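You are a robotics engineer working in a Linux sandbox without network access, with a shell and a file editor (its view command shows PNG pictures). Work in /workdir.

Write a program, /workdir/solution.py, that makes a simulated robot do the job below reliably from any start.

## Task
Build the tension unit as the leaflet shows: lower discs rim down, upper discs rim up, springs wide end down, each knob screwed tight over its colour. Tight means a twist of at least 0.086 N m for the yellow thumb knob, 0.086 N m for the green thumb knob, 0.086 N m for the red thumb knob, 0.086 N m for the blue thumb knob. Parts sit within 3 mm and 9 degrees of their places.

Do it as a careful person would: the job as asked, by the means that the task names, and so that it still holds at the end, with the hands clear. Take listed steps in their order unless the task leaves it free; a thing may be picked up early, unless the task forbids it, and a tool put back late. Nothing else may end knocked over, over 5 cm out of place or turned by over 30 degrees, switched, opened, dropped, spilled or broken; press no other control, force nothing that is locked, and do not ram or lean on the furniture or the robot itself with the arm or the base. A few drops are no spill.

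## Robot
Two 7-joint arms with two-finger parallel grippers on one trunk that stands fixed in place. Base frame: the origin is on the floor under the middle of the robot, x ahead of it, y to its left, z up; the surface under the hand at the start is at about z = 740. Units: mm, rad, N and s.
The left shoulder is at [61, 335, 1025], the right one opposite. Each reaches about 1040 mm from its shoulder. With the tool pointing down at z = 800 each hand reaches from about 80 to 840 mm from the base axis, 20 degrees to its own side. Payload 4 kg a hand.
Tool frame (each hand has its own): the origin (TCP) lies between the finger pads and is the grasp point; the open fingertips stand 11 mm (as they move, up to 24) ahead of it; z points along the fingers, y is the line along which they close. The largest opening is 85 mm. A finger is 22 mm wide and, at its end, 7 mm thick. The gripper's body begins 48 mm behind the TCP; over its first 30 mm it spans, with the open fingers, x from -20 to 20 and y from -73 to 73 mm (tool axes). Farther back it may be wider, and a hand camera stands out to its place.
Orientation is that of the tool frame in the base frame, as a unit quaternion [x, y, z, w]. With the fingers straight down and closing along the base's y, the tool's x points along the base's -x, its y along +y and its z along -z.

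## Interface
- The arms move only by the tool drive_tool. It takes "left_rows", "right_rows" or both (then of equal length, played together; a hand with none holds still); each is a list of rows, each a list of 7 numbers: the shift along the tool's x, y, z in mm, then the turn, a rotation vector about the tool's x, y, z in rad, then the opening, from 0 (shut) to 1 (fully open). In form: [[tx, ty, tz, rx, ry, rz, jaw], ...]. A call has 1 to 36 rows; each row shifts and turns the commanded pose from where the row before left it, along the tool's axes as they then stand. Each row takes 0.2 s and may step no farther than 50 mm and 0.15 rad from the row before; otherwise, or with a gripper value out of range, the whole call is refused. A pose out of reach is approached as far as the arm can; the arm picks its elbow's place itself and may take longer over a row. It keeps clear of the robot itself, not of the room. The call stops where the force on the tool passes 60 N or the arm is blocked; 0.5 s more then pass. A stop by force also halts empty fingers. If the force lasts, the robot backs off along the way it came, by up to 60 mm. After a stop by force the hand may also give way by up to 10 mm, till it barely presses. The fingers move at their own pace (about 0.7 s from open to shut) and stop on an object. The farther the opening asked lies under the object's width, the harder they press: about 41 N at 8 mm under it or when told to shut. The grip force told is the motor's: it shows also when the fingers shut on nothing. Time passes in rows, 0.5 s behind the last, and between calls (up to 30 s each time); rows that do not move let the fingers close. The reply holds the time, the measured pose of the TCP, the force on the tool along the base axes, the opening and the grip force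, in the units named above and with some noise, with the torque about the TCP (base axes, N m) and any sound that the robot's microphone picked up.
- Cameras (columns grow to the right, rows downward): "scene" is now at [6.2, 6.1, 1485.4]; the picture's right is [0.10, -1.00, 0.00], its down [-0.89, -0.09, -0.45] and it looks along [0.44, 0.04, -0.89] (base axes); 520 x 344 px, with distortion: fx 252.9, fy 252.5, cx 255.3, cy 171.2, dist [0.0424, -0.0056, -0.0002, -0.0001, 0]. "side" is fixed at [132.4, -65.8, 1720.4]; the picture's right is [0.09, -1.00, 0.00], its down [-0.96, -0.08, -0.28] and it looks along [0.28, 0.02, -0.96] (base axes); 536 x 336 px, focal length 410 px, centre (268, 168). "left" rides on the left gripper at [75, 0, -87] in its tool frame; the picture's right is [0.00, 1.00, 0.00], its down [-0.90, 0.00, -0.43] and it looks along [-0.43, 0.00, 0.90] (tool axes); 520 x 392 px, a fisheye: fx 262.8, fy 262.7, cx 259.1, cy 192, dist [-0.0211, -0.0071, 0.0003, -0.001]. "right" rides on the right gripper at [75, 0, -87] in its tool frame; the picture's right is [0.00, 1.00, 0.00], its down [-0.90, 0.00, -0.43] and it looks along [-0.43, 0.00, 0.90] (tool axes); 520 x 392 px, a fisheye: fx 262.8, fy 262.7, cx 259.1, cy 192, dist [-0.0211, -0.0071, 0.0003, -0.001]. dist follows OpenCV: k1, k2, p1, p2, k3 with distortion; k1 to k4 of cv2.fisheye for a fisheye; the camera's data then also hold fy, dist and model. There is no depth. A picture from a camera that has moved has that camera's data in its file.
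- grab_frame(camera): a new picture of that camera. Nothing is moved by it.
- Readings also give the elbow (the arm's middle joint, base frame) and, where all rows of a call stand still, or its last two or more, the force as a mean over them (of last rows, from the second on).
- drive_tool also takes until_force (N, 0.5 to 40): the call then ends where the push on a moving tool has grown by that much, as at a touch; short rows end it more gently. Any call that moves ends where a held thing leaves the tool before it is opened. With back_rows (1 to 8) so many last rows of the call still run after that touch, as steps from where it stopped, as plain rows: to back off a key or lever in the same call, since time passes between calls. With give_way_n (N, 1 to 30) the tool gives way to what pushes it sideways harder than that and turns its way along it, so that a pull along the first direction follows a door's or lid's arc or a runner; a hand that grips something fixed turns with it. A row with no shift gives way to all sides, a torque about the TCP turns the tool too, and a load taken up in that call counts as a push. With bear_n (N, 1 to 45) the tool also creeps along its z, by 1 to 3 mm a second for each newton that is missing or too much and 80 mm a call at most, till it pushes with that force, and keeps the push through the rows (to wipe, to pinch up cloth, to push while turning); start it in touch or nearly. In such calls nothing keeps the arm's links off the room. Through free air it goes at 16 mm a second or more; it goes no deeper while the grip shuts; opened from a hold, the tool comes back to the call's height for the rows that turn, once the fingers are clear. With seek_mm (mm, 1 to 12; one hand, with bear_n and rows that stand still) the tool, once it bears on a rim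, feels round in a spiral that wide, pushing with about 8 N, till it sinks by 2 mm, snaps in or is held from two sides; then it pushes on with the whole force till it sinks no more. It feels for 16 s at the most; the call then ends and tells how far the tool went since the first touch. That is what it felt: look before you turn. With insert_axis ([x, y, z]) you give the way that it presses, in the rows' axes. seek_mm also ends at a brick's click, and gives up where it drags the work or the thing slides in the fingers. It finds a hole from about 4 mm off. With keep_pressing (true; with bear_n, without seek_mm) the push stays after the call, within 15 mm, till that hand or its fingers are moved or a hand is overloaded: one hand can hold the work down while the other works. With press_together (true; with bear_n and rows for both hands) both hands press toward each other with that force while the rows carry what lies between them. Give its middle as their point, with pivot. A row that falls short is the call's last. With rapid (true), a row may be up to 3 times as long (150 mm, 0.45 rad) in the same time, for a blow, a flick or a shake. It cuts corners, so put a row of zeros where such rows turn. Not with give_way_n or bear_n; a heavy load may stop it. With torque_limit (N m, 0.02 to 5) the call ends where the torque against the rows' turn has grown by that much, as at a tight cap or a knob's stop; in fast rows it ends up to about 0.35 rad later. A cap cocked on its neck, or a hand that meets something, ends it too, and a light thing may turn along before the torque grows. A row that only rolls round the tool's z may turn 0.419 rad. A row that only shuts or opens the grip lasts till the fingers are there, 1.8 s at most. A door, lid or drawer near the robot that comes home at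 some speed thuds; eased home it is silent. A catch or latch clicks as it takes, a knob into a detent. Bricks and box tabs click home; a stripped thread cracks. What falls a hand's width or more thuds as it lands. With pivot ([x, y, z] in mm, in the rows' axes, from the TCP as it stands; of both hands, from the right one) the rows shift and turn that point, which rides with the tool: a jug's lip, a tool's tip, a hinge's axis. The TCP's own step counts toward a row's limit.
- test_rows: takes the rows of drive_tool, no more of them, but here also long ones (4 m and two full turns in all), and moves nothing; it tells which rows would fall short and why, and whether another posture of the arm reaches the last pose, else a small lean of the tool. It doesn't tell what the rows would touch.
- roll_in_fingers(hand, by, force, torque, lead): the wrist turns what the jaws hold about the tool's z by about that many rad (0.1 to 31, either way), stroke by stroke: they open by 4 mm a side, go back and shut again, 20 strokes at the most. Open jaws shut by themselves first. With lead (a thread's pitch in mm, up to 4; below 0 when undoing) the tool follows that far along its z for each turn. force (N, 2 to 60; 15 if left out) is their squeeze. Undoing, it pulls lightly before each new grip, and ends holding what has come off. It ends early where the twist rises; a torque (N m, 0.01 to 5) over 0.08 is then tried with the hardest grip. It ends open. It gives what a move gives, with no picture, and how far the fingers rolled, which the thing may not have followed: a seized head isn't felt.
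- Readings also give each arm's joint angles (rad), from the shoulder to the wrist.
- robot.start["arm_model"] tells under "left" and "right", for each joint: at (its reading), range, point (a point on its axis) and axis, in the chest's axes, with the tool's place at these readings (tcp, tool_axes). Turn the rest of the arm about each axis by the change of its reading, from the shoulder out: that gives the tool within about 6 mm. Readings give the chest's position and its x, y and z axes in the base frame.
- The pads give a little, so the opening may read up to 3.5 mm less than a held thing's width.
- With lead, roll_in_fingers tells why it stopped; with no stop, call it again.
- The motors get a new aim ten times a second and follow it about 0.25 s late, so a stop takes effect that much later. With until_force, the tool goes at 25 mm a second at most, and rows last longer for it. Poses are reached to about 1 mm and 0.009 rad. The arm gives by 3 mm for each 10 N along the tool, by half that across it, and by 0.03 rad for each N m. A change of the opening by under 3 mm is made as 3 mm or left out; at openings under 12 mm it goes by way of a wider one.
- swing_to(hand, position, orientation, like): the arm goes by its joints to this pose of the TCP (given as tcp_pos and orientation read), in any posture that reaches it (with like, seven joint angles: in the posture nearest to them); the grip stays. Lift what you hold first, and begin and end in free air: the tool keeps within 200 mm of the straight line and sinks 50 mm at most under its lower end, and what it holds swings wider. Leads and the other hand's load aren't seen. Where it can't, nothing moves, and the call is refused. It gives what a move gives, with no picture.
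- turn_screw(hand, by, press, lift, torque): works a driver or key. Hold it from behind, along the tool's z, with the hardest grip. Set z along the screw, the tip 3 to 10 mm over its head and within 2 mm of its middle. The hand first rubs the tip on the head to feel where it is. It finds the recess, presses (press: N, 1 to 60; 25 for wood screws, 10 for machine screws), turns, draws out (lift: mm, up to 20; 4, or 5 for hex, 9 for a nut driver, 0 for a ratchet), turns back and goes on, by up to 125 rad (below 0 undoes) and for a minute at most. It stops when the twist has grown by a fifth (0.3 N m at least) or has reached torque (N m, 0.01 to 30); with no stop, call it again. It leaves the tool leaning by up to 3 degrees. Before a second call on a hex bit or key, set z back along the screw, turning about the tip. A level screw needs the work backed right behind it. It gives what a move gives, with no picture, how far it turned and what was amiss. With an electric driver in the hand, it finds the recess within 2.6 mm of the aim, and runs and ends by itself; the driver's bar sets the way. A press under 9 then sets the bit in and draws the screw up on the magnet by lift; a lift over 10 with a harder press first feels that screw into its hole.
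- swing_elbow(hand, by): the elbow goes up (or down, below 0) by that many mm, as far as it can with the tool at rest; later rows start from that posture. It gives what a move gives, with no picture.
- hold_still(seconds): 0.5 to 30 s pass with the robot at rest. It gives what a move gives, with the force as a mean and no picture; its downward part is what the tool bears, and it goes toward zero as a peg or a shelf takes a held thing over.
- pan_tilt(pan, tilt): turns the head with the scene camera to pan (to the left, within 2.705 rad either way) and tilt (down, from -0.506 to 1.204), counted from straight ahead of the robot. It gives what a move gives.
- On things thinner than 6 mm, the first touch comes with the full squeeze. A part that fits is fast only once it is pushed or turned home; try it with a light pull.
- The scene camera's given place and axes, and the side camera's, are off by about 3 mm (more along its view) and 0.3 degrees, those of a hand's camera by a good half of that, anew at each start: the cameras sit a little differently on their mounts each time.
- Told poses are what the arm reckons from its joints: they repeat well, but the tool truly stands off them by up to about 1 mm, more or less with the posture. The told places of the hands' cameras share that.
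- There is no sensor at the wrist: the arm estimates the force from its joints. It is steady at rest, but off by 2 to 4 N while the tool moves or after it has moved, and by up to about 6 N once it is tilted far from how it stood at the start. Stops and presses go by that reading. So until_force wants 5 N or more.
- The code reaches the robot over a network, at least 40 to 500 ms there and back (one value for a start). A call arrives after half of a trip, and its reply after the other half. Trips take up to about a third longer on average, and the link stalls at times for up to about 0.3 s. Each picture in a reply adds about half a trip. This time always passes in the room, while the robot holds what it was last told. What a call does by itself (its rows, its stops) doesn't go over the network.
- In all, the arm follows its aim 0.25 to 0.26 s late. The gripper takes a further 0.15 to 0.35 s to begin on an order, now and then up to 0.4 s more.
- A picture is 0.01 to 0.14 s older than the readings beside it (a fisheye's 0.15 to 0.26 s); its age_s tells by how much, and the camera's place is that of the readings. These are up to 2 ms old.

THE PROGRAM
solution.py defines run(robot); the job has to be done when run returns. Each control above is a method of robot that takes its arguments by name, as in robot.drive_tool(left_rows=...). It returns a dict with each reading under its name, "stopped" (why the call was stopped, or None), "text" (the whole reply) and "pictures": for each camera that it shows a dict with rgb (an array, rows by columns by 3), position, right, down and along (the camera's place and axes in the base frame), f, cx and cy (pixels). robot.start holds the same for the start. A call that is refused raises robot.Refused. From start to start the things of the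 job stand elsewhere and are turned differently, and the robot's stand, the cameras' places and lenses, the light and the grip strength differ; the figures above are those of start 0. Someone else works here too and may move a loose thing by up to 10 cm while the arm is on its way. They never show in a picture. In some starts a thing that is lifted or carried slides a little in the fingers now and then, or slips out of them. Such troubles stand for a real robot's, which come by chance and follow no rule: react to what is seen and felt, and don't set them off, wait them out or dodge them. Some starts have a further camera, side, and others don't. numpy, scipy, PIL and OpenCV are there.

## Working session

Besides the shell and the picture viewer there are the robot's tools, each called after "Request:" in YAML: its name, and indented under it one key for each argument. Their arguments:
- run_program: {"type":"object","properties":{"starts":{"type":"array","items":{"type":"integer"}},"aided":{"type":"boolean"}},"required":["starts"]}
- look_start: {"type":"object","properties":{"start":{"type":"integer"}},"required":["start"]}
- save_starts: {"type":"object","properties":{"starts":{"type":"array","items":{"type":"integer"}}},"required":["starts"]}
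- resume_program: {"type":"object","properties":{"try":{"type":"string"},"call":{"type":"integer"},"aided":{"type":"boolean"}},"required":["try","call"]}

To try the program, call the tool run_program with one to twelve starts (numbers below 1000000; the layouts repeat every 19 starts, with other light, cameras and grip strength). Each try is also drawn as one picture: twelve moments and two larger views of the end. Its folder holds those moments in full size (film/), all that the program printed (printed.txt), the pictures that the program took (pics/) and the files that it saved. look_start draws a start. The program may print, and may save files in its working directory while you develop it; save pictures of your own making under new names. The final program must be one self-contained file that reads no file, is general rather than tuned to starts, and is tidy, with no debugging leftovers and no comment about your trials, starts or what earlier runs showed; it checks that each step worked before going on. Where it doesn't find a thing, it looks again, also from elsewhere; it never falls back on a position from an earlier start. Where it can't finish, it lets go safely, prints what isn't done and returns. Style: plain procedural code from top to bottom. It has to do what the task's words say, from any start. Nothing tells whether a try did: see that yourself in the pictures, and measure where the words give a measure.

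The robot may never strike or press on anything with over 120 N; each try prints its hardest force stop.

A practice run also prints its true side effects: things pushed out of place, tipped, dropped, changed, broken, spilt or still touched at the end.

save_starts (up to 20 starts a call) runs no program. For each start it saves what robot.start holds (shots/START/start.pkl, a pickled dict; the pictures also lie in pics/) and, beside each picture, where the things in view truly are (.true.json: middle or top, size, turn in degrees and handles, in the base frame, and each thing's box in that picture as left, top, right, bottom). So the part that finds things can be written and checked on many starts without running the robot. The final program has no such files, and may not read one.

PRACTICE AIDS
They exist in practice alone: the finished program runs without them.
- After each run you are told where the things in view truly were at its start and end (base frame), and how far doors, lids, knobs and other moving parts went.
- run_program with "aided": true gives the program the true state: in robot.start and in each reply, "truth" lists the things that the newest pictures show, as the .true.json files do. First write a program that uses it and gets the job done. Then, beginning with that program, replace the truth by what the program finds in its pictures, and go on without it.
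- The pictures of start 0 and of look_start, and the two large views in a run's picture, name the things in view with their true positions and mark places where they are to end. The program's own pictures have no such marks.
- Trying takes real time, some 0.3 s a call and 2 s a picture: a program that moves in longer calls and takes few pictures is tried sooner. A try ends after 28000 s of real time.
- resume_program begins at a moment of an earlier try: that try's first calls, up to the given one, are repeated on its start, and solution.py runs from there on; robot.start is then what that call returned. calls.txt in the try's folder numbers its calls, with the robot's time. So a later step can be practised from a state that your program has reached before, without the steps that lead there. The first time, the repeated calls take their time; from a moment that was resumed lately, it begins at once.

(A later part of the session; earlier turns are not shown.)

```bash
cd /workdir; cat src/k_main.py src/i_plan.py
```

```text
# ---------------------------------------------------------------- the job

def make_steps(colours):
    """The leaflet's steps. A part is let go with its middle at height, after a slow way down of drop;
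    fingertips at the level feel find it on its post."""
    def at_posts(name, kind, **values):
        return [SimpleNamespace(name=f'{name} at {colour}', kind=kind or colour, post=post, **values)
                for post, colour in enumerate(colours)]

    return ([SimpleNamespace(name='eyelet bar', kind='bar', height=33.5, drop=22, most_pitch=STEEP, sense=1)]
            + at_posts('lower disc', 'disc', height=38, drop=37, feel=30.5, most_pitch=STEEP, sense=1)
            + at_posts('upper disc', 'disc', height=46, drop=29, feel=39.5, most_pitch=STEEP, sense=-1)
            + at_posts('spring', 'spring', height=54, drop=28, feel=45, most_pitch=STEEP, sense=1)
            + at_posts('knob', None, height=72, drop=10, feel=65.5, most_pitch=.09, sense=1))


def next_part(job, step):
    """The known part that suits a step best; one that is missing is searched for, ever less strictly."""
    def suspect(part):
        return (part.kind == 'spring' and part.score < .8) or job.clutter[cells_of(job, part.place)]

    def upside_down(part):
        return part.kind == 'disc' and part.axis is not None and part.axis[2] * step.sense == -1

    def lacking():
        trusted = [part for part in job.parts
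                   if part.kind == step.kind and not suspect(part) and count_near(job.doubts, part) != 2]
        return all(map(upside_down, trusted)) and len(trusted) < sum(later.kind == step.kind for later in job.steps)

    def handicap(part):
        return count_near(job.doubts, part) + 3.5 * suspect(part) + upside_down(part) * (3.5 - on_peg(job, part))

    for hand in (job.hand, other_hand(job.hand)):
        if lacking():
            search(job, hand, step.kind, WIDE_STATIONS[hand])
    for _ in range(4):
        if not lacking() or not clear_plate(job, job.hand, step):
            break
    alike = [part for part in job.parts if part.kind == step.kind]
    if alike:
        return min(alike, key=lambda part: (handicap(part), abs(part.place[1] - job.base[1])))
    if job.strictness < .75:
        raise Failed('the part is not found')
    job.strictness, job.vacant = job.strictness - .15, []
    return next_part(job, step)


def do_step(job, step):
    job.strictness = 1.
    for _ in range(36):
        part = next_part(job, step)
        hand, pose = choose_hand(job, part, step)
        if hand is None:
            forget(job, part)
            continue
        change_to(job, hand)
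        if not inspect(job, hand, part, pose) or (part.kind == 'disc' and next_part(job, step) is not part):
            continue
        plans = plan_grasps(job, hand, part, step, part.axis * step.sense)
        if not plans:
            job.doubts.append(part.place)
            continue
        plan = plans[0]
        change_to(job, hand)
        print('   plan', plan)  #dev
        if not pick_up(job, hand, part, plan):
            print('MISSED')  #dev
            job.doubts.append(part.place)
            job.missed.append(plan.pose)
            set_jaw(job, hand, plan.jaw)
            continue
        job.hook(job, hand, 'picked', step)  #dev
        if bring_home(job, hand, step, plan):
            forget(job, part)
            return
        if laden(job, hand):
            set_down(job, hand, part, step, plan)
            continue
        print('LOST', job.arms[hand].pose)  #dev
        forget(job, part)
        if recover(job, hand, step):
            return
    raise Failed('it did not work in many attempts')


def withdraw(job, hand):
    """Lowers what a hand may still hold onto whatever is under it, lets go and takes the hand clear."""
    if laden(job, hand):
        lower_gently(job, hand, at_height(job.arms[hand].pose, job.table + TIP), 8)
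        set_jaw(job, hand, min(opening(job, hand) + 10, FULL_OPENING))
    park(job, hand)


def run(robot):
    job = SimpleNamespace(robot=robot, reading=robot.start, table=NOMINAL_TABLE, hand=None, arms={}, steps=None,
                          strictness=1., parts=[], foreign=[], doubts=[], vacant=[], missed=[])
    job.hook = getattr(robot, 'hook')  #dev
    for hand in HANDS:
        job.arms[hand] = SimpleNamespace(jaw=FULL_OPENING)
        assume_commanded(job, hand, *measured(job, hand))
    try:
        survey(job)
        job.steps = make_steps(job.colours)
        while job.steps:
            print('STEP', job.steps[0].name)  #dev
            do_step(job, job.steps[0])
            job.steps.pop(0)
        print('ALL DONE')  #dev
    except (Failed, robot.Refused) as trouble:
        left = ', '.join(step.name for step in job.steps) if job.steps else 'the whole job'
        print(f'Not done: {left} ({trouble})')
    if job.hand:
        for hand in (job.hand, other_hand(job.hand)):
            withdraw(job, hand)


# ---------------------------------------------------------------- choosing how to take and bring a part

def obstacles(job, part=None, post=None):
    """Heights of what is in the way, bare and with a margin, leaving out a part or a post."""
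    small, tall = job.relief.copy(), job.tall.copy()
    if part is not None:
        small[(from_part(job, part) < 7) & (small > TRAY)] = 0
    if post is not None:
        tall[np.linalg.norm(job.grid[..., :2] - post[:2], axis=-1) < 14] = PLATE
    heights = np.maximum(small, tall).astype(np.float32)
    return np.array([heights, cv2.dilate(heights, np.uint8(ring_kernel(0, 9, CELL) > 0))])


def crowding(job, heights, pose, width):
    """How deep the gripper would reach into obstacles and, counting less, into their margins."""
    points = pose[:3] + gripper_points(width) @ tool_axes(pose).T
    depths = job.table + heights[(slice(None), *cells_of(job, points))] - points[:, 2]
    return np.clip(depths, 0, 25).sum(1) @ [1, .15]


def way_with_load(job, hand, kind, goal, front=0):
    """Poses that bring a held part low over the table to above a goal, at last from that far in front of it."""
    start, gate = job.arms[hand].pose, shifted(goal, -front * heading(job.base[3]))
    way = [start, shifted(start, [min(gate[0] - start[0], 0), 0, 0]), gate]
    heights = np.clip(obstacles(job)[1] + 14, 42, HOVER)
    load = np.outer(np.linspace(-.5, .5, 11), [BAR_LENGTH * (kind == 'bar'), 0, 0]) + TIP * UP
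    points = np.r_[gripper_points(SHAPES[kind].width), load]
    level = 0
    for pose in np.concatenate([np.linspace(a, b, 30) for a, b in zip(way, way[1:])]):
        offsets = points @ tool_axes(pose).T
        level = max(level, job.table + (heights[cells_of(job, pose[:3] + offsets)] - offsets[:, 2]).max())
    way = [at_height(pose, level) for pose in way] + [over(job, gate), over(job, goal)] * (front > 0)
    return [within_reach(hand, pose) for pose in way]


def suits_arm(job, hand, pose):
    """Whether, with the elbow up, a steep hand's wrist bends its usual way and clears the robot and the leaflets."""
    fingers, span = tool_axes(pose)[:, 2], stretch(hand, pose)
    wrist = pose[:3] - WRIST * fingers
    dip = (np.arccos((span ** 2 + FOREARM ** 2 - UPPER_ARM ** 2) / (2 * span * FOREARM))
           - np.arcsin((wrist[2] - SHOULDER[hand][2]) / span))
    outward = fingers @ heading(azimuth(hand, wrist))
    along, under = outward * np.cos(dip) - fingers[2] * np.sin(dip), -outward * np.sin(dip) - fingers[2] * np.cos(dip)
    return span > 400 and 230 < wrist[0] < job.base[0] + 30 and -.2 < along < .85 and under > -.1


def usable_poses(job, hand, point, yaw, pitch):
    """The pose with that yaw, as a list that is empty where the arm cannot take it."""
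    roll = (SIDE[hand] * (yaw - azimuth(hand, point))) % (2 * np.pi)
    pose = make_pose(point, wrist_yaw(hand, point, roll), pitch)
    usable = .1 < roll < 5.6 and 250 < stretch(hand, pose) <= REACH
    return [pose] if usable and (abs(pitch) <= STEEP or (1 < roll < 4.4 and suits_arm(job, hand, pose))) else []


def all_yaws(hand, point):
    return wrist_yaw(hand, point, np.arange(.12, 5.6, .13))


def seat_of(job, hand, step):
    """Where the middle of a step's part is let go, as this arm finds it."""
    base = job.arms[hand].base
    place = base[:3] + PINS_BEHIND * heading(base[3]) if step.kind == 'bar' else post_places(base)[step.post]
    return place + (step.height - PLATE) * UP


def delivery(job, hand, heights, step, offset, pitch):
    """The best (cost, pose) that brings a part, held at an offset in the tool, to its seat with that pitch."""
    seat = seat_of(job, hand, step)
    if abs(pitch) > step.most_pitch:
        return np.inf, None
    yaws = job.arms[hand].base[3] + np.array([-.5, .5]) * np.pi if step.kind == 'bar' else all_yaws(hand, seat)
    options = [(np.inf, None)]
    for yaw in yaws:
        for pose in usable_poses(job, hand, seat, yaw, pitch):
            pose = shifted(pose, -tool_axes(pose) @ offset)
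            if stretch(hand, shifted(pose, step.drop * UP)) <= REACH + 6:
                cost = crowding(job, heights, pose, SHAPES[step.kind].width + 9) * (step.kind != 'bar')
                options.append((cost + 1.5 * abs(pose[3] - azimuth(hand, seat)), pose))
    return min(options, key=lambda option: option[0])


def on_peg(job, part):
    return part.place[2] >= job.table + ON_PEG - 6


def on_rim(job, part):
    """Whether a part is a disc that lies rim down on something flat, where only the very fingertips can take it."""
    return part.kind == 'disc' and part.axis is not None and part.axis[2] == 1 and not on_peg(job, part)


def on_side(kind, up):
    """Whether a part is a spring or knob that lies on its side."""
    return kind not in ('bar', 'disc') and abs(up[2]) < .5


def grasps(job, hand, part, up):
    """All ways to take a part whose vector up should be upright: (pose, the pitch that makes it so)."""
    tilt, toward = np.arccos(np.clip(up[2], -1, 1)), np.arctan2(up[1], up[0])
    if 0 < tilt < np.pi:
        sides = [(toward, -tilt), (toward + np.pi, tilt)]
    elif part.kind == 'bar':
        sides = [(part.yaw, 0), (part.yaw + np.pi, 0)]
    else:
        sides = [(yaw, -tilt) for yaw in all_yaws(hand, part.place)]
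    pitches = np.arange(-.4, .81, .05) if tilt else np.outer([0, .04, .08, .14, .2, .3, .4], [1, -1]).ravel()[1:]
    aim, depth, corner = part.place, SHAPES[part.kind].depth, 0
    if on_rim(job, part):
        # Only the lower corners of leaning fingertips get down to the rim.
        pitches, depth, corner = pitches[pitches < .31], 3, 10
    elif on_side(part.kind, up):
        # Both corners stay under the axis, and the wide end juts out so that the part can be stood on it.
        pitches, aim = pitches[22 * abs(pitches) < SHAPES[part.kind].width / 2 - 4], aim + 3.5 * up
    floor = job.table + TRAY * (part.wood > .4 and abs(up[2]) == 1) + .5
    for yaw, aligned in sides:
        for pitch in pitches:
            for pose in usable_poses(job, hand, aim, yaw, pitch):
                pose = shifted(pose, -tool_axes(pose) @ [corner * np.clip(10 * pitch, -1, 1), 0, TIP - depth])
                yield shifted(pose, max(floor - lowest(pose), 0) * UP), (pitch - aligned + np.pi) % (2 * np.pi) - np.pi


def misses(job, pose):
    """How often a grasp like this one has failed."""
    return sum(np.linalg.norm((pose - missed) * [1, 1, 1, 20, 20, 20]) < 10 for missed in job.missed)


def set_down_pitch(kind, pitch):
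    """The nearest pitch with which the hand gets down to the table; a disc may drop the last bit."""
    return np.clip(pitch, -1.3 if kind == 'disc' else -1.19, .6)


def plan_grasps(job, hand, part, step, up):
    """Ways to take a part, best first. Where none brings it to its seat, it is to be set down on the way:
    turned toward upright if the hand can turn it far enough, else just where there is more room."""
    near_part, near_seat = obstacles(job, part=part), obstacles(job, post=seat_of(job, hand, step))
    askew = part.kind == 'disc' and abs(up[2]) < 1
    most_unturned = .7 if on_side(part.kind, up) else 1.2 if part.kind == 'disc' and not on_rim(job, part) else 1.62
    plans, deliveries = [], {}

    def add(cost, pose, pitch, direct, jaw):
        cost += crowding(job, near_part, pose, jaw) * (1 if direct else 3)
        cost += 1.5 * abs(pose[3] - azimuth(hand, pose)) + 30 * misses(job, pose)
        cost += sum(20 * angle + 10 * angle ** 2 for angle in (np.linalg.norm(pose[4:]), direct * abs(pitch)))
        offset, held = np.array([part.place - pose[:3], up]) @ tool_axes(pose)
        plans.append(SimpleNamespace(cost=cost, pose=pose, pitch=pitch, offset=offset, up=held, direct=direct, jaw=jaw))

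    jaw = CAGE if on_rim(job, part) else SHAPES[part.kind].jaw
    for pose, pitch in grasps(job, hand, part, up * np.sign(up[2]) if askew else up):
        if round(pitch, 3) not in deliveries:
            offset = (part.place - pose[:3]) @ tool_axes(pose)
            deliveries[round(pitch, 3)] = delivery(job, hand, near_seat, step, offset, pitch)
        cost, goal = deliveries[round(pitch, 3)]
        unturned = abs(pitch - set_down_pitch(part.kind, pitch))
        if goal is not None and not askew:
            add(cost, pose, pitch, True, jaw)
        elif unturned < most_unturned:
            add(60 + 100 * unturned, pose, pitch, False, jaw)
        else:
            add(260, pose, pitch_of(pose), False, jaw)
    doubted = count_near(job.doubts, part) % 2 == 1 and part.wood < .4
    if part.kind not in ('bar', 'disc') and (doubted or on_side(part.kind, up)):
        for pose, _ in grasps(job, hand, part, UP):
            for along in (0, -6, 6):
                cost = (-60 if doubted else 140) + abs(along)
                add(cost, shifted(pose, along * heading(pose[3])), pitch_of(pose), False, jaw + 8)
    return sorted(plans, key=lambda plan: plan.cost)


def choose_hand(job, part, step):
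    """The hand that would do best with a part if it stood upright, and the pose in which it would take it."""
    options = [(plans[0].cost + 4 * (hand != job.hand) + .02 * stretch(hand, plans[0].pose), hand, plans[0].pose)
               for hand in HANDS for plans in [plan_grasps(job, hand, part, step, UP)] if plans]
    print('   hands', [(round(float(c), 1), h) for c, h, p in options])  #dev
    return min(options, key=lambda option: option[0])[1:] if options else (None, None)


def free_places(job, hand, kind, seat):
    """Bare spots before the base, with their costs, that this hand reaches and so does the one nearer to a seat."""
    room = cv2.distanceTransform(np.uint8((obstacles(job)[0] == 0) & job.top), cv2.DIST_L2, 3) * CELL
    if kind == 'bar':
        room = cv2.erode(room, np.ones((1, int(BAR_LENGTH / CELL))))
    cost = np.linalg.norm(job.grid - (job.base[:3] - [110, 0, PLATE]), axis=-1) / 10 - 2 * np.minimum(room, 55)
    for name in (hand, min(HANDS, key=lambda name: np.linalg.norm(seat - SHOULDER[name]))):
        cost += np.maximum(np.linalg.norm(job.grid[..., :2] - SHOULDER[name][:2], axis=-1) - 660, 0)
    cost, places = cost[::12, ::12].ravel(), job.grid[::12, ::12].reshape(-1, 3)
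    return [(cost[index], places[index]) for index in np.argsort(cost)[:16]]


def plan_set_down(job, hand, kind, step, plan):
    """The pose in which to let a held part go on a bare spot, and the spot. The part is as nearly upright as the
    hand can turn it; one that stays on its side points away from the robot, which suits either wrist."""
    heights, shape, options = obstacles(job), SHAPES[kind], []
    for cost, place in free_places(job, hand, kind, seat_of(job, hand, step)):
        for pitch in set_down_pitch(kind, plan.pitch) * np.array([1, .92, .84, .3]):
            askew = abs(plan.pitch - pitch)
            rest = abs(np.cos(askew)) * shape.height / 2 + abs(np.sin(askew)) * shape.width / 2
            for yaw in ([-np.pi / 2, np.pi / 2] if kind == 'bar' else all_yaws(hand, place)):
                for pose in usable_poses(job, hand, place + rest * UP, yaw, pitch):
                    pose = shifted(pose, -tool_axes(pose) @ plan.offset)
                    pose = shifted(pose, max(job.table + 1 - lowest(pose), 0) * UP)
                    up = tool_axes(pose) @ plan.up
                    awkward = abs(pose[3] - azimuth(hand, place)) + 10 * on_side(kind, up) * (1 - up[0])
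                    crowded = crowding(job, heights, pose, shape.jaw)
                    options.append((cost + 100 * askew + 3 * crowded + awkward, pose, place))
    if not options:
        raise Failed('there is no room to set the part down')
    print('   set down', min(options, key=lambda option: option[0]))  #dev
    return min(options, key=lambda option: option[0])[1:]
```

```bash
cd /workdir; cat src/e_colour.py src/f_find.py src/g_fit.py src/h_survey.py
```

```text
# ---------------------------------------------------------------- colours

def chroma(rgb):
    """Red and blue against green, on a scale that does not depend on the exposure."""
    logs = np.log(rgb + 4)
    return logs[..., ::2] - logs[..., 1:2]


def colour_cast(views, base):
    """How far a camera shows the bare table before the base from its usual hue."""
    strip = level_grid(base[:2] - [190, 150], base[:2] + [-60, 150], base[2] - PLATE, 4)
    hues = np.concatenate([chroma(sample(view.rgb, project(view, strip))).reshape(-1, 2) for view in views])
    return np.median(hues[hues[:, 0] < -.02], 0) - HUES['table']


def past_fingers(view, width):
    """The pixels of a hand camera that show neither the gripper nor the rim of the lens."""
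    pixels = np.moveaxis(np.indices(view.rgb.shape[1::-1]), 0, -1).swapaxes(0, 1)
    local = rays(view, pixels) @ view.axes.T
    direction = local @ CAMERA_AXES
    x, y, _ = np.moveaxis(CAMERA + direction * ((TIP - CAMERA[2]) / np.maximum(direction[..., 2:], .01)), -1, 0)
    return ((x > 14) | ((abs(y) < width / 2 - 2) & (x > -45))) & (local[..., 2] > .47)


def sharpness(light):
    """A map of sharp edges, which shadows do not have."""
    return np.clip((morph(np.log(light + 4), cv2.MORPH_GRADIENT, 1) - .12) / .1, 0, 1)


def dark_coils(light):
    """A map of small, sharply drawn patches that are darker than their surroundings."""
    logs = np.log(light + 4)
    dark = np.clip((morph(logs, cv2.MORPH_CLOSE, 14) - logs - .18) / .2, 0, 1)
    return morph(morph(np.minimum(dark, sharpness(light)), cv2.MORPH_CLOSE, 6), cv2.MORPH_OPEN, 2.3)


def classify(view, cast, width):
    """Adds maps of how much each pixel looks like each material; glaring white counts as metal."""
    rgb = cv2.GaussianBlur(view.rgb, (0, 0), .6)
    hue = (chroma(rgb) - cast) * np.clip((250 - rgb.min(-1, keepdims=True)) / 50, 0, 1)
    gaps = np.array([np.linalg.norm(hue - usual, axis=-1) for usual in HUES.values()], np.float32)
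    shares = np.exp((gaps.min(0) - gaps) / .04)
    seen = past_fingers(view, width).astype(np.float32)
    maps = dict(zip(HUES, seen * shares / shares.sum(0)))
    maps['table'] += maps.pop('bench')
    view.maps = {**maps, 'floor': maps['table'] + maps['wood'], 'seen': seen, 'light': rgb.mean(-1),
                 'sharp': sharpness(rgb.mean(-1)), 'spring': seen * dark_coils(rgb.mean(-1)),
                 'disc': morph(morph(maps['metal'], cv2.MORPH_OPEN, 2), cv2.MORPH_CLOSE, 7)}
    return view


# ---------------------------------------------------------------- finding parts

def top_view(views, grid, name):
    """A map's values at the points of a grid, as a mean in which near views count most."""
    total, weights = 0, 1e-9
    for view in views:
        pixels = project(view, grid)
        weight = (sample(view.maps['seen'], pixels) > .99) * (200 / np.linalg.norm(grid - view.origin, axis=-1)) ** 6
        total, weights = total + weight * sample(view.maps[name], pixels), weights + weight
    return (total / weights).astype(np.float32)


def ring_mean(image, inner, outer):
    return cv2.filter2D(image, -1, ring_kernel(inner, outer, CELL))


def spot_round(job, views, kind, low, high):
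    """Likely places of a kind of round part between two corners: its material with bare floor round it."""
    grid = level_grid(low, high, job.table + (19 if kind == 'disc' else 12), CELL)
    inner, outer, clear, least = {'disc': (6, 10.5, 16, .62), 'spring': (0, 4.5, 10.5, .7)}.get(kind, (0, 9, 17, .5))
    floor, wood, metal, seen = (top_view(views, grid, name) for name in ('floor', 'wood', 'metal', 'seen'))
    material = metal if kind == 'disc' else top_view(views, grid, kind)
    around = ring_mean(seen, clear, clear + 5) + .05
    on_wood = ring_mean(wood, clear, clear + 5) / around
    score = ring_mean(material, inner, outer) * ring_mean(floor, clear, clear + 5) / np.maximum(around, .6)
    if kind == 'spring':
        # Dark seams are too thin and a tray's pegs and edges too wooden, though wood shows through a spring on it.
        score *= np.clip((ring_mean(material, 0, 6.1) - .6) / .22, 0, 1)
        score *= np.minimum(ring_mean(metal + floor - wood, 0, 6.5) / np.clip(3 * (1.02 - on_wood), .2, .6), 1)
    peaks = (score == cv2.dilate(score, np.ones((11, 11)))) & (score > least * job.strictness)
    return [SimpleNamespace(kind=kind, place=grid[i, j], axis=None, score=score[i, j], wood=on_wood[i, j])
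            for i, j in np.argwhere(peaks)]


def spot_bar(job, views, low, high):
    """The likeliest place of the bar between two corners: a strip of metal with bare floor on both sides."""
    grid = level_grid(np.subtract(low, 100), np.add(high, 100), job.table + SHAPES['bar'].height, CELL)
    metal, floor, seen = (top_view(views, grid, name) for name in ('metal', 'floor', 'seen'))
    offsets = np.moveaxis(np.mgrid[-55:56, -55:56], 0, -1) * CELL
    best = SimpleNamespace(score=0)
    for yaw in np.radians(np.arange(0, 180, 3)):
        along, across = abs(offsets @ heading(yaw)[:2]), abs(offsets @ heading(yaw + np.pi / 2)[:2])
        strip = (along < BAR_LENGTH / 2 - 3) & (across < 4.5)
        border = (along < BAR_LENGTH / 2 + 14) & (across < 16) & ((along > BAR_LENGTH / 2 + 4) | (across > 11))
        strip, border = (mask.astype(np.float32) / mask.sum() for mask in (strip, border))
        score = cv2.filter2D(metal + .6 * (1 - seen), -1, strip) * cv2.filter2D(floor + .6 * (1 - seen), -1, border)
        score = score[50:-50, 50:-50]
        if score.max() > best.score:
            place = grid[50:, 50:][np.unravel_index(score.argmax(), score.shape)] - UP * SHAPES['bar'].height / 2
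            best = SimpleNamespace(kind='bar', place=place, axis=None, yaw=yaw, score=score.max(), wood=0)
    return [best] if best.score > .55 * job.strictness else []


def spot(job, views, kind, low, high):
    """Likely places of a kind of loose part between two corners."""
    found = spot_bar(job, views, low, high) if kind == 'bar' else spot_round(job, views, kind, low, high)
    return [part for part in found if job.top[cells_of(job, part.place)]
            and not any(apart(part, other) < 22 for other in job.foreign)]


def cells_of(job, points):
    """The indices of points in the maps of the table."""
    cells = np.clip(np.round((points[..., :2] - job.grid[0, 0, :2]) / CELL), 0, np.array(job.grid.shape[:2]) - 1)
    return tuple(cells.astype(int).T)


def apart(part, other):
    return np.linalg.norm(part.place[:2] - other.place[:2])


def outline_points(kind, centre, axis):
    """Points on the circles that bound a round part."""
    across = np.linalg.svd(axis[None])[2][1:]
    spokes = heading(np.linspace(0, 2 * np.pi, 20, endpoint=False))[:, :2] @ across
    return np.concatenate([centre + along * axis + radius * spokes for radius, along in SHAPES[kind].profile])


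def fit_outline(views, part, table):
    """The centre and axis with which a round part best covers its material in the views, and the misfit."""
    normals = heading(np.linspace(0, 2 * np.pi, 24, endpoint=False))[:, :2].T
    supports = table + np.array([0] * int(part.wood < .6) + [TRAY] * int(part.wood > .15))
    may_lean = part.wood > .1 and (part.kind != 'disc' or part.wood < .45)
    windows = []
    for view in views:
        size = (18 if part.kind == 'spring' else 24) * view.focal[0] / np.linalg.norm(part.place - view.origin)
        steps = np.arange(-size, size, 1.5)
        pixels = np.stack(np.meshgrid(steps, steps), -1) + project(view, part.place)
        seen = sample(view.maps['seen'], pixels) > .99
        windows.append((view, pixels[seen] @ normals, sample(view.maps[part.kind], pixels)[seen]))

    def misfit(x, turn):
        axis = turn @ swing(x[3:5]) @ UP
        points = outline_points(part.kind, x[:3], axis)
        gaps = [np.clip(.5 + x[5] - (reach - (project(view, points) @ normals).max(0)).max(1) / 2, 0, 1) - share
                for view, reach, share in windows]
        afloat = min(points[:, 2].min() - supports, key=abs)
        pegged = part.kind == 'disc' and part.wood > .15 and afloat > 0
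        leaning = x[3:5] if abs(turn[2, 2]) > .5 else [axis[2] - turn[2, 2]]
        return np.concatenate(gaps + [[x[5], 0 if pegged else afloat], np.divide(leaning, .2 if may_lean else .04)])

    lying = (np.pi / 2 + TAPER) * heading(np.arange(8) * np.pi / 4)
    fits = []
    for turn in map(swing, [[0, 0]] if part.kind == 'disc' else [[0, 0], [np.pi, 0], *lying]):
        for support in supports:
            z = support - outline_points(part.kind, np.zeros(3), turn @ UP)[:, 2].min()
            fit = least_squares(misfit, np.r_[part.place[:2], z, 0, 0, 0], args=(turn,), x_scale=[1, 1, 1, .1, .1, .3],
                                ftol=1e-3, max_nfev=20)
            fits.append((fit.cost, fit.x[:3], turn @ swing(fit.x[3:5]) @ UP))
    print('   costs', [(round(float(c), 1), round(float(a[2]), 2), round(p[2])) for c, p, a in sorted(fits, key=lambda f: f[0])[:5]])  #dev
    cost, centre, axis = min(fits, key=lambda fit: fit[0] * (1 if fit[2][2] > .9 else 1.2))
    return centre, axis, 2 * cost / (sum(share.sum() for _, _, share in windows) + 1)


def rim_contrast(views, centre, axis):
    """How much brighter a disc's edge is than the band within it: a rim that stands up shows so."""
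    spokes = (outline_points('disc', np.zeros(3), axis)[:20] + axis) / SHAPES['disc'].profile[0][0]
    rings = centre + spokes[:, None] * np.array([10., 10.5, 11.5, 12.])[:, None]
    blue = np.log(np.concatenate([sample(view.rgb, project(view, rings))[..., 2] for view in views]) + 4)
    return np.median(blue[:, 2:].mean(1) - blue[:, :2].mean(1))


def hub_height(views, centre, axis):
    """How far a disc's hole lies above its rim, along the axis."""
    heights = np.arange(-8, 12, .5)
    circle = outline_points('disc', np.zeros(3), axis)[:20] + axis
    hole = centre + heights[:, None, None] * axis + np.concatenate([share * circle for share in (.08, .16, .24, .3)])
    return heights[np.argmin(sum(sample(view.maps['metal'], project(view, hole)).mean(1) for view in views))]


def hole_light(views, centre, table):
    """How bright the floor shows through a lying disc's hole: under a dish with its rim down it is dark."""
    spokes = heading(np.linspace(0, 2 * np.pi, 24, endpoint=False))
    middles = level_grid(centre[:2] - 2.5, centre[:2] + 2.6, centre[2] + 3, .5).reshape(-1, 1, 3)
    around = np.r_[centre[:2], table] + spokes[None] * 19
    return np.mean([sample(view.maps['light'], project(view, middles + 1.2 * spokes)).mean(1).min()
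                    / np.median(sample(view.maps['light'], project(view, around))) for view in views])


def measure_round(views, part, table):
    """Sets a round part's place and axis from close views; returns whether it looks as it should."""
    place, axis, misfit = fit_outline(views, part, table)
    if abs(axis[2]) > np.cos(.25 if part.kind == 'disc' else .15):
        axis = np.sign(axis[2]) * UP
    if part.kind == 'disc' and axis[2] == 1:
        print('   rim', rim_contrast(views, place, axis), hub_height(views, place, axis), place[2], hole_light(views, place, table))  #dev
        if part.wood > .15 and place[2] > table + ON_PEG - 6:
            raised = hub_height(views, place, axis) - 7 * rim_contrast(views, place, axis) - (place[2] - table - ON_PEG)
            axis = UP if raised > 2.5 else -UP
            place[2] = table + ON_PEG - 1.5 * axis[2]
        else:
            axis = UP if hole_light(views, place, table) < .72 else -UP
            place += 1.8 * axis
    print('   fit', part.kind, place, axis, 'misfit %.3f' % misfit, 'moved', place - part.place)  #dev
    part.place, part.axis = place, axis
    return misfit < (.3 if part.kind == 'disc' else .4) and table - 2 < place[2] < table + 55


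def find_hole(view, place, yaw):
    """The pixel of the darkest dot on the bar near a place, and how dark it is."""
    along, across = np.meshgrid(np.arange(-16, 16.1, .25), np.arange(-8, 8.1, .25), indexing='ij')
    pixels = project(view, place + along[..., None] * heading(yaw) + across[..., None] * heading(yaw + np.pi / 2))
    light = cv2.GaussianBlur(sample(view.maps['light'], pixels), (0, 0), 4)
    flanks = np.min([np.roll(light, by, axis) for by, axis in ((22, 0), (-22, 0), (17, 1), (-17, 1))], 0)
    darkness = ((flanks - light) / (flanks + 10) * (sample(view.maps['seen'], pixels) > .99))[22:-22, 17:-17]
    index = np.unravel_index(darkness.argmax(), darkness.shape)
    return pixels[22:, 17:][index], darkness[index]


def measure_bar(views, part):
    """Sets the bar's place, yaw and upward axis from its two holes; returns whether they were seen."""
    holes = []
    for end in (-1, 1):
        guess = part.place + end * BAR_HOLE * heading(part.yaw) + UP * SHAPES['bar'].height / 2
        dots = [(view, *find_hole(view, guess, part.yaw)) for view in views]
        print('   holes', [(round(float(d), 2), on_level(v, p, guess[2])) for v, p, d in dots])  #dev
        dots = [(view, pixel) for view, pixel, darkness in dots if darkness > .15]
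        if not dots:
            return False
        holes.append(least_squares(lambda x: np.concatenate(
            [project(view, x) - pixel for view, pixel in dots] + [[(x[2] - guess[2]) / 20]]), guess).x)
    holes = np.array(holes)
    print('   bar', holes.ravel(), np.linalg.norm(holes[1] - holes[0]))  #dev
    along = holes[1] - holes[0]
    part.yaw = np.arctan2(along[1], along[0])
    slope = along[2] / np.linalg.norm(along)
    part.axis = UP if abs(slope) < .06 else UP * np.sqrt(1 - slope ** 2) - slope * heading(part.yaw)
    part.place = holes.mean(0) - part.axis * SHAPES['bar'].height / 2
    return abs(np.linalg.norm(along) - 2 * BAR_HOLE) < 3


# ---------------------------------------------------------------- looking over the table

def look(job, hand):
    arm = job.arms[hand]
    return classify(make_view(take_picture(job, hand), arm.mount), arm.cast, opening(job, hand))


def photograph(job, hand, stations):
    """Pictures from stations given as (ahead of the base, aside, height, roll, pitch)."""
    pictures = []
    for ahead, aside, height, roll, pitch in stations:
        point = np.array([job.base[0] + ahead, job.base[1] + SIDE[hand] * aside, job.table + height])
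        travel(job, hand, make_pose(point, wrist_yaw(hand, point, roll), pitch), jaw=FULL_OPENING, rest=1)
        pictures.append(take_picture(job, hand))
    return pictures


def find_base(job):
    """A first place for the base: from the pictures at the start, else by turning the head."""
    pictures = list(job.robot.start['pictures'].values())
    for pan in (.3, 0., .6, -.3, None):
        score, base = max((spot_base(make_view(picture)) for picture in pictures), key=lambda match: match[0])
        if score > 1:
            return base
        if pan is not None:
            job.robot.pan_tilt(pan=pan, tilt=1.)
            pictures = [take_picture(job, 'scene')]
    raise Failed('the base is not found')


def calibrate(job, hand):
    """Learns where this arm finds the base and its own camera; returns its views of the table."""
    change_to(job, hand)
    arm = job.arms[hand]
    pictures = photograph(job, hand, CLOSE_STATIONS + WIDE_STATIONS[hand])
    matches = sorted((spot_base(make_view(picture)) for picture in pictures[:4]), key=lambda match: -match[0])
    arm.base, arm.mount = fit_base(pictures, np.median([base for _, base in matches[:3]], 0))
    print('CAL', hand, arm.base, np.degrees(arm.base[3]), arm.mount[:3], np.degrees(arm.mount[3:]))  #dev
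    views = [make_view(picture, arm.mount) for picture in pictures]
    arm.cast = colour_cast(views, arm.base)
    return [classify(view, arm.cast, FULL_OPENING) for view in views]


def ring_colours(views, base):
    """The colour round each post, leftmost first."""
    rings = post_places(base)[:, None] + 14 * heading(np.linspace(0, 2 * np.pi, 24))
    shares = [top_view(views, rings, colour).mean(1) for colour in KNOBS]
    colours = [KNOBS[index] for index in np.argmax(shares, 0)]
    if len(set(colours)) < 4:
        raise Failed('the colours of the rings are not clear')
    return colours


def map_floor(job, views, centre, radius):
    """Notes, near a centre, where the views show the bare table, a tray or some thing."""
    seen, table = top_view(views, job.grid, 'seen'), top_view(views, job.grid, 'table')
    wood = top_view(views, job.grid + TRAY * UP, 'wood')
    fresh = (seen > .9) & (np.linalg.norm(job.grid[..., :2] - centre[:2], axis=-1) < radius)
    job.relief[fresh] = np.where(table > .35, 0, np.where(wood > .35, TRAY, 25))[fresh]


def from_base(job, points):
    """How far points lie behind the row of posts, and along it from its middle."""
    offsets = points - job.base[:3]
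    return offsets @ heading(job.base[3]), abs(offsets @ heading(job.base[3] + np.pi / 2))


def from_part(job, part):
    """How far each cell is from a part's outline."""
    offsets = job.grid[..., :2] - part.place[:2]
    if part.kind == 'bar':
        along = heading(part.yaw)[:2]
        offsets = offsets - np.clip(offsets @ along, -BAR_LENGTH / 2, BAR_LENGTH / 2)[..., None] * along
    return np.linalg.norm(offsets, axis=-1) - SHAPES[part.kind].width / 2


def map_clutter(job):
    """The cells beside the base that are on or next to things other than the parts."""
    others = morph(np.uint8((job.relief > TRAY) & (from_base(job, job.grid)[1] > 250)), cv2.MORPH_DILATE, 8)
    clutter = np.any([others] + [from_part(job, thing) < 40 for thing in job.foreign], 0)
    return np.all([clutter] + [from_part(job, part) > 30 for part in job.parts], 0)


def map_table_top(job):
    """The cells behind the table's front edge that the base and its feet leave free."""
    ahead, aside = from_base(job, job.grid)
    bare = morph(morph(np.uint8(job.relief == 0), cv2.MORPH_OPEN, 3), cv2.MORPH_CLOSE, 15)
    return (morph(np.maximum.accumulate(bare), cv2.MORPH_ERODE, 2) > 0) & ((abs(ahead) > 14) | (aside > 136))


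def map_tall_things(job, views):
    """Heights of the base, of bulky things beside it and of the leaflets that lean back behind it."""
    ahead, aside = from_base(job, job.grid)
    covered = (job.relief > TRAY) & (np.max([top_view([view], job.grid, 'table') for view in views], 0) < .5)
    feet = cv2.morphologyEx(np.uint8(covered & (ahead > 55)), cv2.MORPH_OPEN, np.ones((7, 31)))
    tall = np.minimum(2.2 * CELL * np.maximum.accumulate(feet).cumsum(0), 270)
    bulky = morph(morph(np.uint8((job.relief > TRAY) & job.top), cv2.MORPH_CLOSE, 5), cv2.MORPH_OPEN, 10)
    tall = np.maximum(tall, HOVER * np.maximum(bulky * (aside > 280), aside > 410))
    tall[(abs(ahead - 5) < 38) & (aside < 114)] = PLATE
    tall[(abs(ahead - PINS_BEHIND) < 7) & (aside < BAR_LENGTH / 2)] = PLATE + 20
    for post in post_places(job.base):
        tall[np.linalg.norm(job.grid[..., :2] - post[:2], axis=-1) < 13] = POST_TOP + 12
    return tall


def list_parts(job, views, kinds):
    corners = job.grid[0, 0], job.grid[-1, -1]
    return [part for kind in kinds for part in spot(job, views, kind, corners[0][:2], corners[1][:2])]


def survey(job):
    """Finds the base, the parts and what stands in the way; sets aside what only looks like a part."""
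    job.base = find_base(job)
    views = []
    park(job, 'right')
    for hand in ('right', 'left'):
        views += calibrate(job, hand)
        job.base = job.arms[hand].base
    job.table = np.mean([arm.base[2] for arm in job.arms.values()]) - PLATE
    job.colours = ring_colours(views, job.base)
    job.grid = level_grid(job.base[:2] - [260, 420], job.base[:2] + [300, 480], job.table, CELL)
    job.relief = np.zeros(job.grid.shape[:2])
    map_floor(job, views, job.base, np.inf)
    job.top = map_table_top(job)
    job.tall = map_tall_things(job, views)
    job.parts = list_parts(job, views, ('bar', 'disc', 'spring') + KNOBS)
    surplus = []
    for kind, count in (('disc', 8), ('spring', 4), *zip(KNOBS, [1] * 4)):
        alike = [part for part in job.parts if part.kind == kind]
        trayed = [part for part in alike if part.wood > .25 and count > 1]
        alike.sort(key=lambda part: min((apart(part, other) for other in trayed), default=0) / 100 - part.score)
        surplus += alike[count:]
    for part in surplus:
        forget(job, part)
    job.foreign = [thing for thing in surplus if all(apart(thing, part) > 30 for part in job.parts)]
    job.clutter = map_clutter(job)
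    for part in job.parts: print('PART', part.kind, part.place, '%.2f' % part.score, '%.2f' % part.wood)  #dev
    for part in job.foreign: print('FOREIGN', part.kind, part.place, '%.2f' % part.score)  #dev


def look_from(job, hand, stations):
    arm, pictures = job.arms[hand], photograph(job, hand, stations)
    return [classify(make_view(picture, arm.mount), arm.cast, FULL_OPENING) for picture in pictures]


def search(job, hand, kind, stations):
    """Looks over the table anew for a kind of part."""
    change_to(job, hand)
    views = look_from(job, hand, stations)
    map_floor(job, views, job.arms[hand].pose, 150)
    note(job, views[0], kind, list_parts(job, views, [kind]))


def odd_cells(job, views, base, kind):
    """A grid on the plate and, where no stack hides it, how much each cell fails to show the bare plate."""
    cells = level_grid((-28, -102), (33 if kind == 'bar' else 19, 103), 2, CELL)
    grid = base[:3] + cells @ Rotation.from_rotvec(base[3] * UP).as_matrix().T

    def from_posts(points):
        return np.linalg.norm(points[..., :2] - post_places(base)[:, None, None, :2], axis=-1)

    odd, counts, radii = 0, 0, from_posts(grid)
    for view in views:
        rise = (view.origin - grid) / (view.origin - grid)[..., 2:]
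        seen = np.all([from_posts(grid + height * rise).min(0) > (15 if height < 16 or kind in KNOBS else 10)
                       for height in range(0, 48, 5)], 0)
        seen &= (top_view([view], grid, 'seen') > .9) & (abs(radii.min(0) - RING_RADIUS) > 2.5)
        rings = sum(top_view([view], grid, colour) * disc for colour, disc in zip(job.colours, radii < RING_RADIUS))
        white = (top_view([view], grid, 'metal') + top_view([view], grid, 'wood')) * (radii.min(0) > RING_RADIUS)
        odd = odd + seen * np.maximum(1 - rings - white, top_view([view], grid, 'sharp'))
        counts = counts + seen
    return grid, odd / np.maximum(counts, 1)


def spot_on_plate(job, hand, kind):
    """The place of a part that lies loose on the base's plate, or None."""
    grid, odd = odd_cells(job, look_from(job, hand, PLATE_STATIONS), job.arms[hand].base, kind)
    kernel = np.ones((4, 70)) / 280 if kind == 'bar' else ring_kernel(0, SHAPES[kind].width / 2, CELL)
    score = cv2.filter2D(odd, -1, kernel, borderType=cv2.BORDER_CONSTANT)
    print('   stray', score.max(), grid[np.unravel_index(score.argmax(), score.shape)])  #dev
    return grid[np.unravel_index(score.argmax(), score.shape)] if score.max() > .16 else None


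def count_near(places, part):
    return sum(np.linalg.norm(place[:2] - part.place[:2]) < 12 for place in places)


def note(job, view, kind, found):
    """Adds the parts found, unless close looks keep finding nothing there; drops known ones seen to be gone."""
    known = [part for part in job.parts if part.kind == kind]
    job.parts += [part for part in found
                  if all(apart(part, other) > 15 for other in known) and count_near(job.vacant, part) < 3]
    for part in known:
        bare = top_view([view], part.place + level_grid((-6, -6), (7, 7), 0, 3), 'floor').mean() > .9
        if bare and all(apart(part, other) > 15 for other in found):
            forget(job, part)


def forget(job, part):
    job.parts = [known for known in job.parts if known is not part]
```

```bash
cd /workdir; cat lg.sh ev.sh; cat dev/t62.py; ls runs | tail -30; ls dev | tr '\n' ' '; cat mk.sh; cat dev/harness.py 2>/dev/null | head -120
```

```text
#!/bin/bash
# lg.sh run from to : compact log
sed -e 's/np.float64//g; s/np.float32//g; s/the commanded pose is now the measured one//; s/ drive / /; s/array//g' runs/$1/printed.txt | grep -v '^\.\.\.\.' | awk -v a="${2:-CAL}" -v b="${3:-zzzz}" '$0~a{p=1} p&&$0~b&&!($0~a){exit} p' | cut -c1-${W:-230}
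#!/bin/bash
# ev.sh run [from] [to]: events only
W=400 ./lg.sh $1 "${2:-STEP}" "${3:-zzzz}" | grep -v " pic \|hook\|costs\|holes\|^   rim" | awk '!/^   #/ || /passed its limit|blocked|left the tool|seek|short|thud/' | sed -e "s/plan namespace//; s/, offset=.*direct=/ /; s/\['stops so far[^']*', //; s/stopped in row//; s/ moved .*//; s/\(\.[0-9][0-9]\)[0-9]*/\1/g; s/  */ /g; s/{'bear_n.*} / SEEK /" | cut -c1-${W:-150}
from lib import *
g=src()
run=sys.argv[1]; E,cal=loadrun(run,g)
calls=[int(x) for x in sys.argv[2:]]
es=[min(E,key=lambda e:abs(e['call']-c)) for c in calls]
tile([label(cv2.imread(e['file']),f"{e['call']} {e['step']}") for e in es],3,width=1560)
036_start51
037_start40
038_start12
038_start15
038_start3
038_start40
041_start1035
041_start40
041_start52
041_start53
041_start54
041_start55
041_start56
041_start57
041_start58
041_start59
041_start60
041_start61
042_start62
042_start63
042_start64
042_start65
042_start66
042_start67
042_start68
042_start69
042_start70
042_start71
042_start72
042_start73
base0.py base1.py bases.pkl cal_015_start0.pkl cal_015_start4.pkl cal_015_start7.pkl cal_016_start1.pkl cal_016_start11.pkl cal_016_start12.pkl cal_016_start13.pkl cal_016_start15.pkl cal_016_start2.pkl cal_016_start3.pkl cal_016_start6.pkl cal_016_start8.pkl cal_017_start14.pkl cal_017_start16.pkl cal_017_start17.pkl cal_017_start18.pkl cal_023_start19.pkl cal_023_start20.pkl cal_023_start21.pkl cal_023_start22.pkl cal_023_start23.pkl cal_023_start24.pkl cal_023_start25.pkl cal_023_start26.pkl cal_023_start27.pkl cal_023_start28.pkl cal_023_start29.pkl cal_023_start30.pkl cal_030_start14.pkl cal_030_start16.pkl cal_030_start17.pkl cal_030_start18.pkl cal_033_start11.pkl cal_033_start14.pkl cal_033_start3.pkl cal_033_start8.pkl cal_034_start11.pkl cal_034_start8.pkl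 cal_035_start31.pkl cal_035_start32.pkl cal_035_start33.pkl cal_035_start34.pkl cal_035_start35.pkl cal_035_start36.pkl cal_035_start37.pkl cal_035_start38.pkl cal_035_start39.pkl cal_035_start40.pkl cal_035_start41.pkl cal_035_start42.pkl cal_041_start52.pkl cal_041_start53.pkl cal_041_start57.pkl cal_041_start60.pkl cal_042_start71.pkl camt.py collect1.py core.py cyc.py d014.pkl depths.py e1.py e2.py e3.py e4.py e5.py e6.py e7.py ed.py harness.py job_015_start0.pkl job_015_start4.pkl job_015_start7.pkl job_016_start1.pkl job_016_start12.pkl job_016_start15.pkl job_016_start6.pkl lib.py mini.py mont.py names.py sc1.py sc2.py sc3.py sc4.py sol_023.py sol_035.py springs.pkl src_023 src_035 src_041 t1.py t10.py t11.py t12.py t13.py t14.py t15.py t16.py t17.py t18.py t19.py t2.py t20.py t21.py t22.py t23.py t24.py t25.py t26.py t27.py t28.py t29.py t3.py t30.py t31.py t4.py t40.py t41.py t42.py t43.py t44.py t45.py t46.py t5.py t50.py t51.py t52.py t53.py t54.py t55.py t6.py t60.py t61.py t62.py t7.py t8.py t9.py #!/bin/bash
cd /workdir; cat src/*.py dev/harness.py "$@" > solution.py; python -m pyflakes solution.py 2>/dev/null; python -c "import ast;ast.parse(open('solution.py').read())"; wc -l solution.py


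# ---- dev harness
import time as _time
DEV = {}
np.set_printoptions(suppress=True, precision=2, linewidth=200)
class _Spy:
    def __init__(s, robot):
        s._r = robot; s.start = robot.start; s.Refused = robot.Refused; s.n = 0; s.truth = []; s.drop = None
    def hook(s, job, hand, tag, step=None):
        if tag == 'picked':
            s.drop = DEV['drop'](job, hand, step) if 'drop' in DEV else None; s.arm = job.arms[hand]
        if tag == 'screw': return DEV.get('noscrew')
    def __getattr__(s, name):
        f = getattr(s._r, name)
        def call(**kw):
            if s.drop is not None and name == 'drive_tool':
                key = [k for k in kw if 'rows' in k][0]; rows = kw[key]; p, a, path = s.arm.place, s.arm.axes, []
                for x in rows: p, a = p + a @ x[:3], a @ Rotation.from_rotvec(x[3:6]).as_matrix(); path.append(p)
                k = int(s.drop * len(rows)) if s.drop < 1 else int(np.argmax(np.linalg.norm((np.array(path) - p)[:, :2], axis=1) < s.drop)); s.drop = None
                rows = [list(x) for x in (rows + [[0] * 7] * 3)[:k + 3]]
                for x in rows[k:]: x[6] = .5
                print('   DROP at row', k, 'of', len(kw[key])); f(**{key: rows}); r = f(**{key: [[0] * 7]}); r['stopped'] = 'dropped'; s.n += 2
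            else: r = f(**kw); s.n += 1
            if 'truth' in r: s.truth = r['truth']
            if name == 'grab_frame':
                print('   #%d pic %s t=%s' % (s.n, kw['camera'], r.get('t'))); return r
            h = kw.get('hand') or ('left' if 'left_rows' in kw else 'right')
            extra = [l for l in r['text'].split('\n') if not l.startswith(('t:', 'left_', 'right_', 'left joints', 'right joints', 'chest', 'head', 'truth'))]
            if h + '_tcp_pos' not in r: print('   #%d' % s.n, name, r['text']); return r
            R = Rotation.from_quat(r[h + '_orientation']).as_matrix()
            print('   #%d t=%.1f %s %s n=%d %s' % (s.n, r['t'], name[:5], h[0], len(kw.get(h + '_rows', [])), {k: v for k, v in kw.items() if 'rows' not in k and k != 'hand'} or ''),
                  r[h + '_tcp_pos'], 'yaw %.3f z(%.3f %.3f)' % (np.arctan2(-R[0, 1], R[1, 1]), R[0, 2], R[1, 2]), 'op', r[h + '_opening'], 'g', r[h + '_grip_force'],
                  'F', r[h + '_wrist_force'], 'Tz', r[h + '_ft_torque'][2], 'q', np.array(r[h + '_joint angles']), [e[:110] for e in extra] or '')
            return r
        return call
_run = run
def run(robot):
    try: _run(_Spy(robot))
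    except Exception:
        import traceback; print('CRASH', traceback.format_exc())
    print('cpu', round(_time.process_time(), 1)); print(('.' * 100 + '\n') * DEV.get('dots', 22))
```

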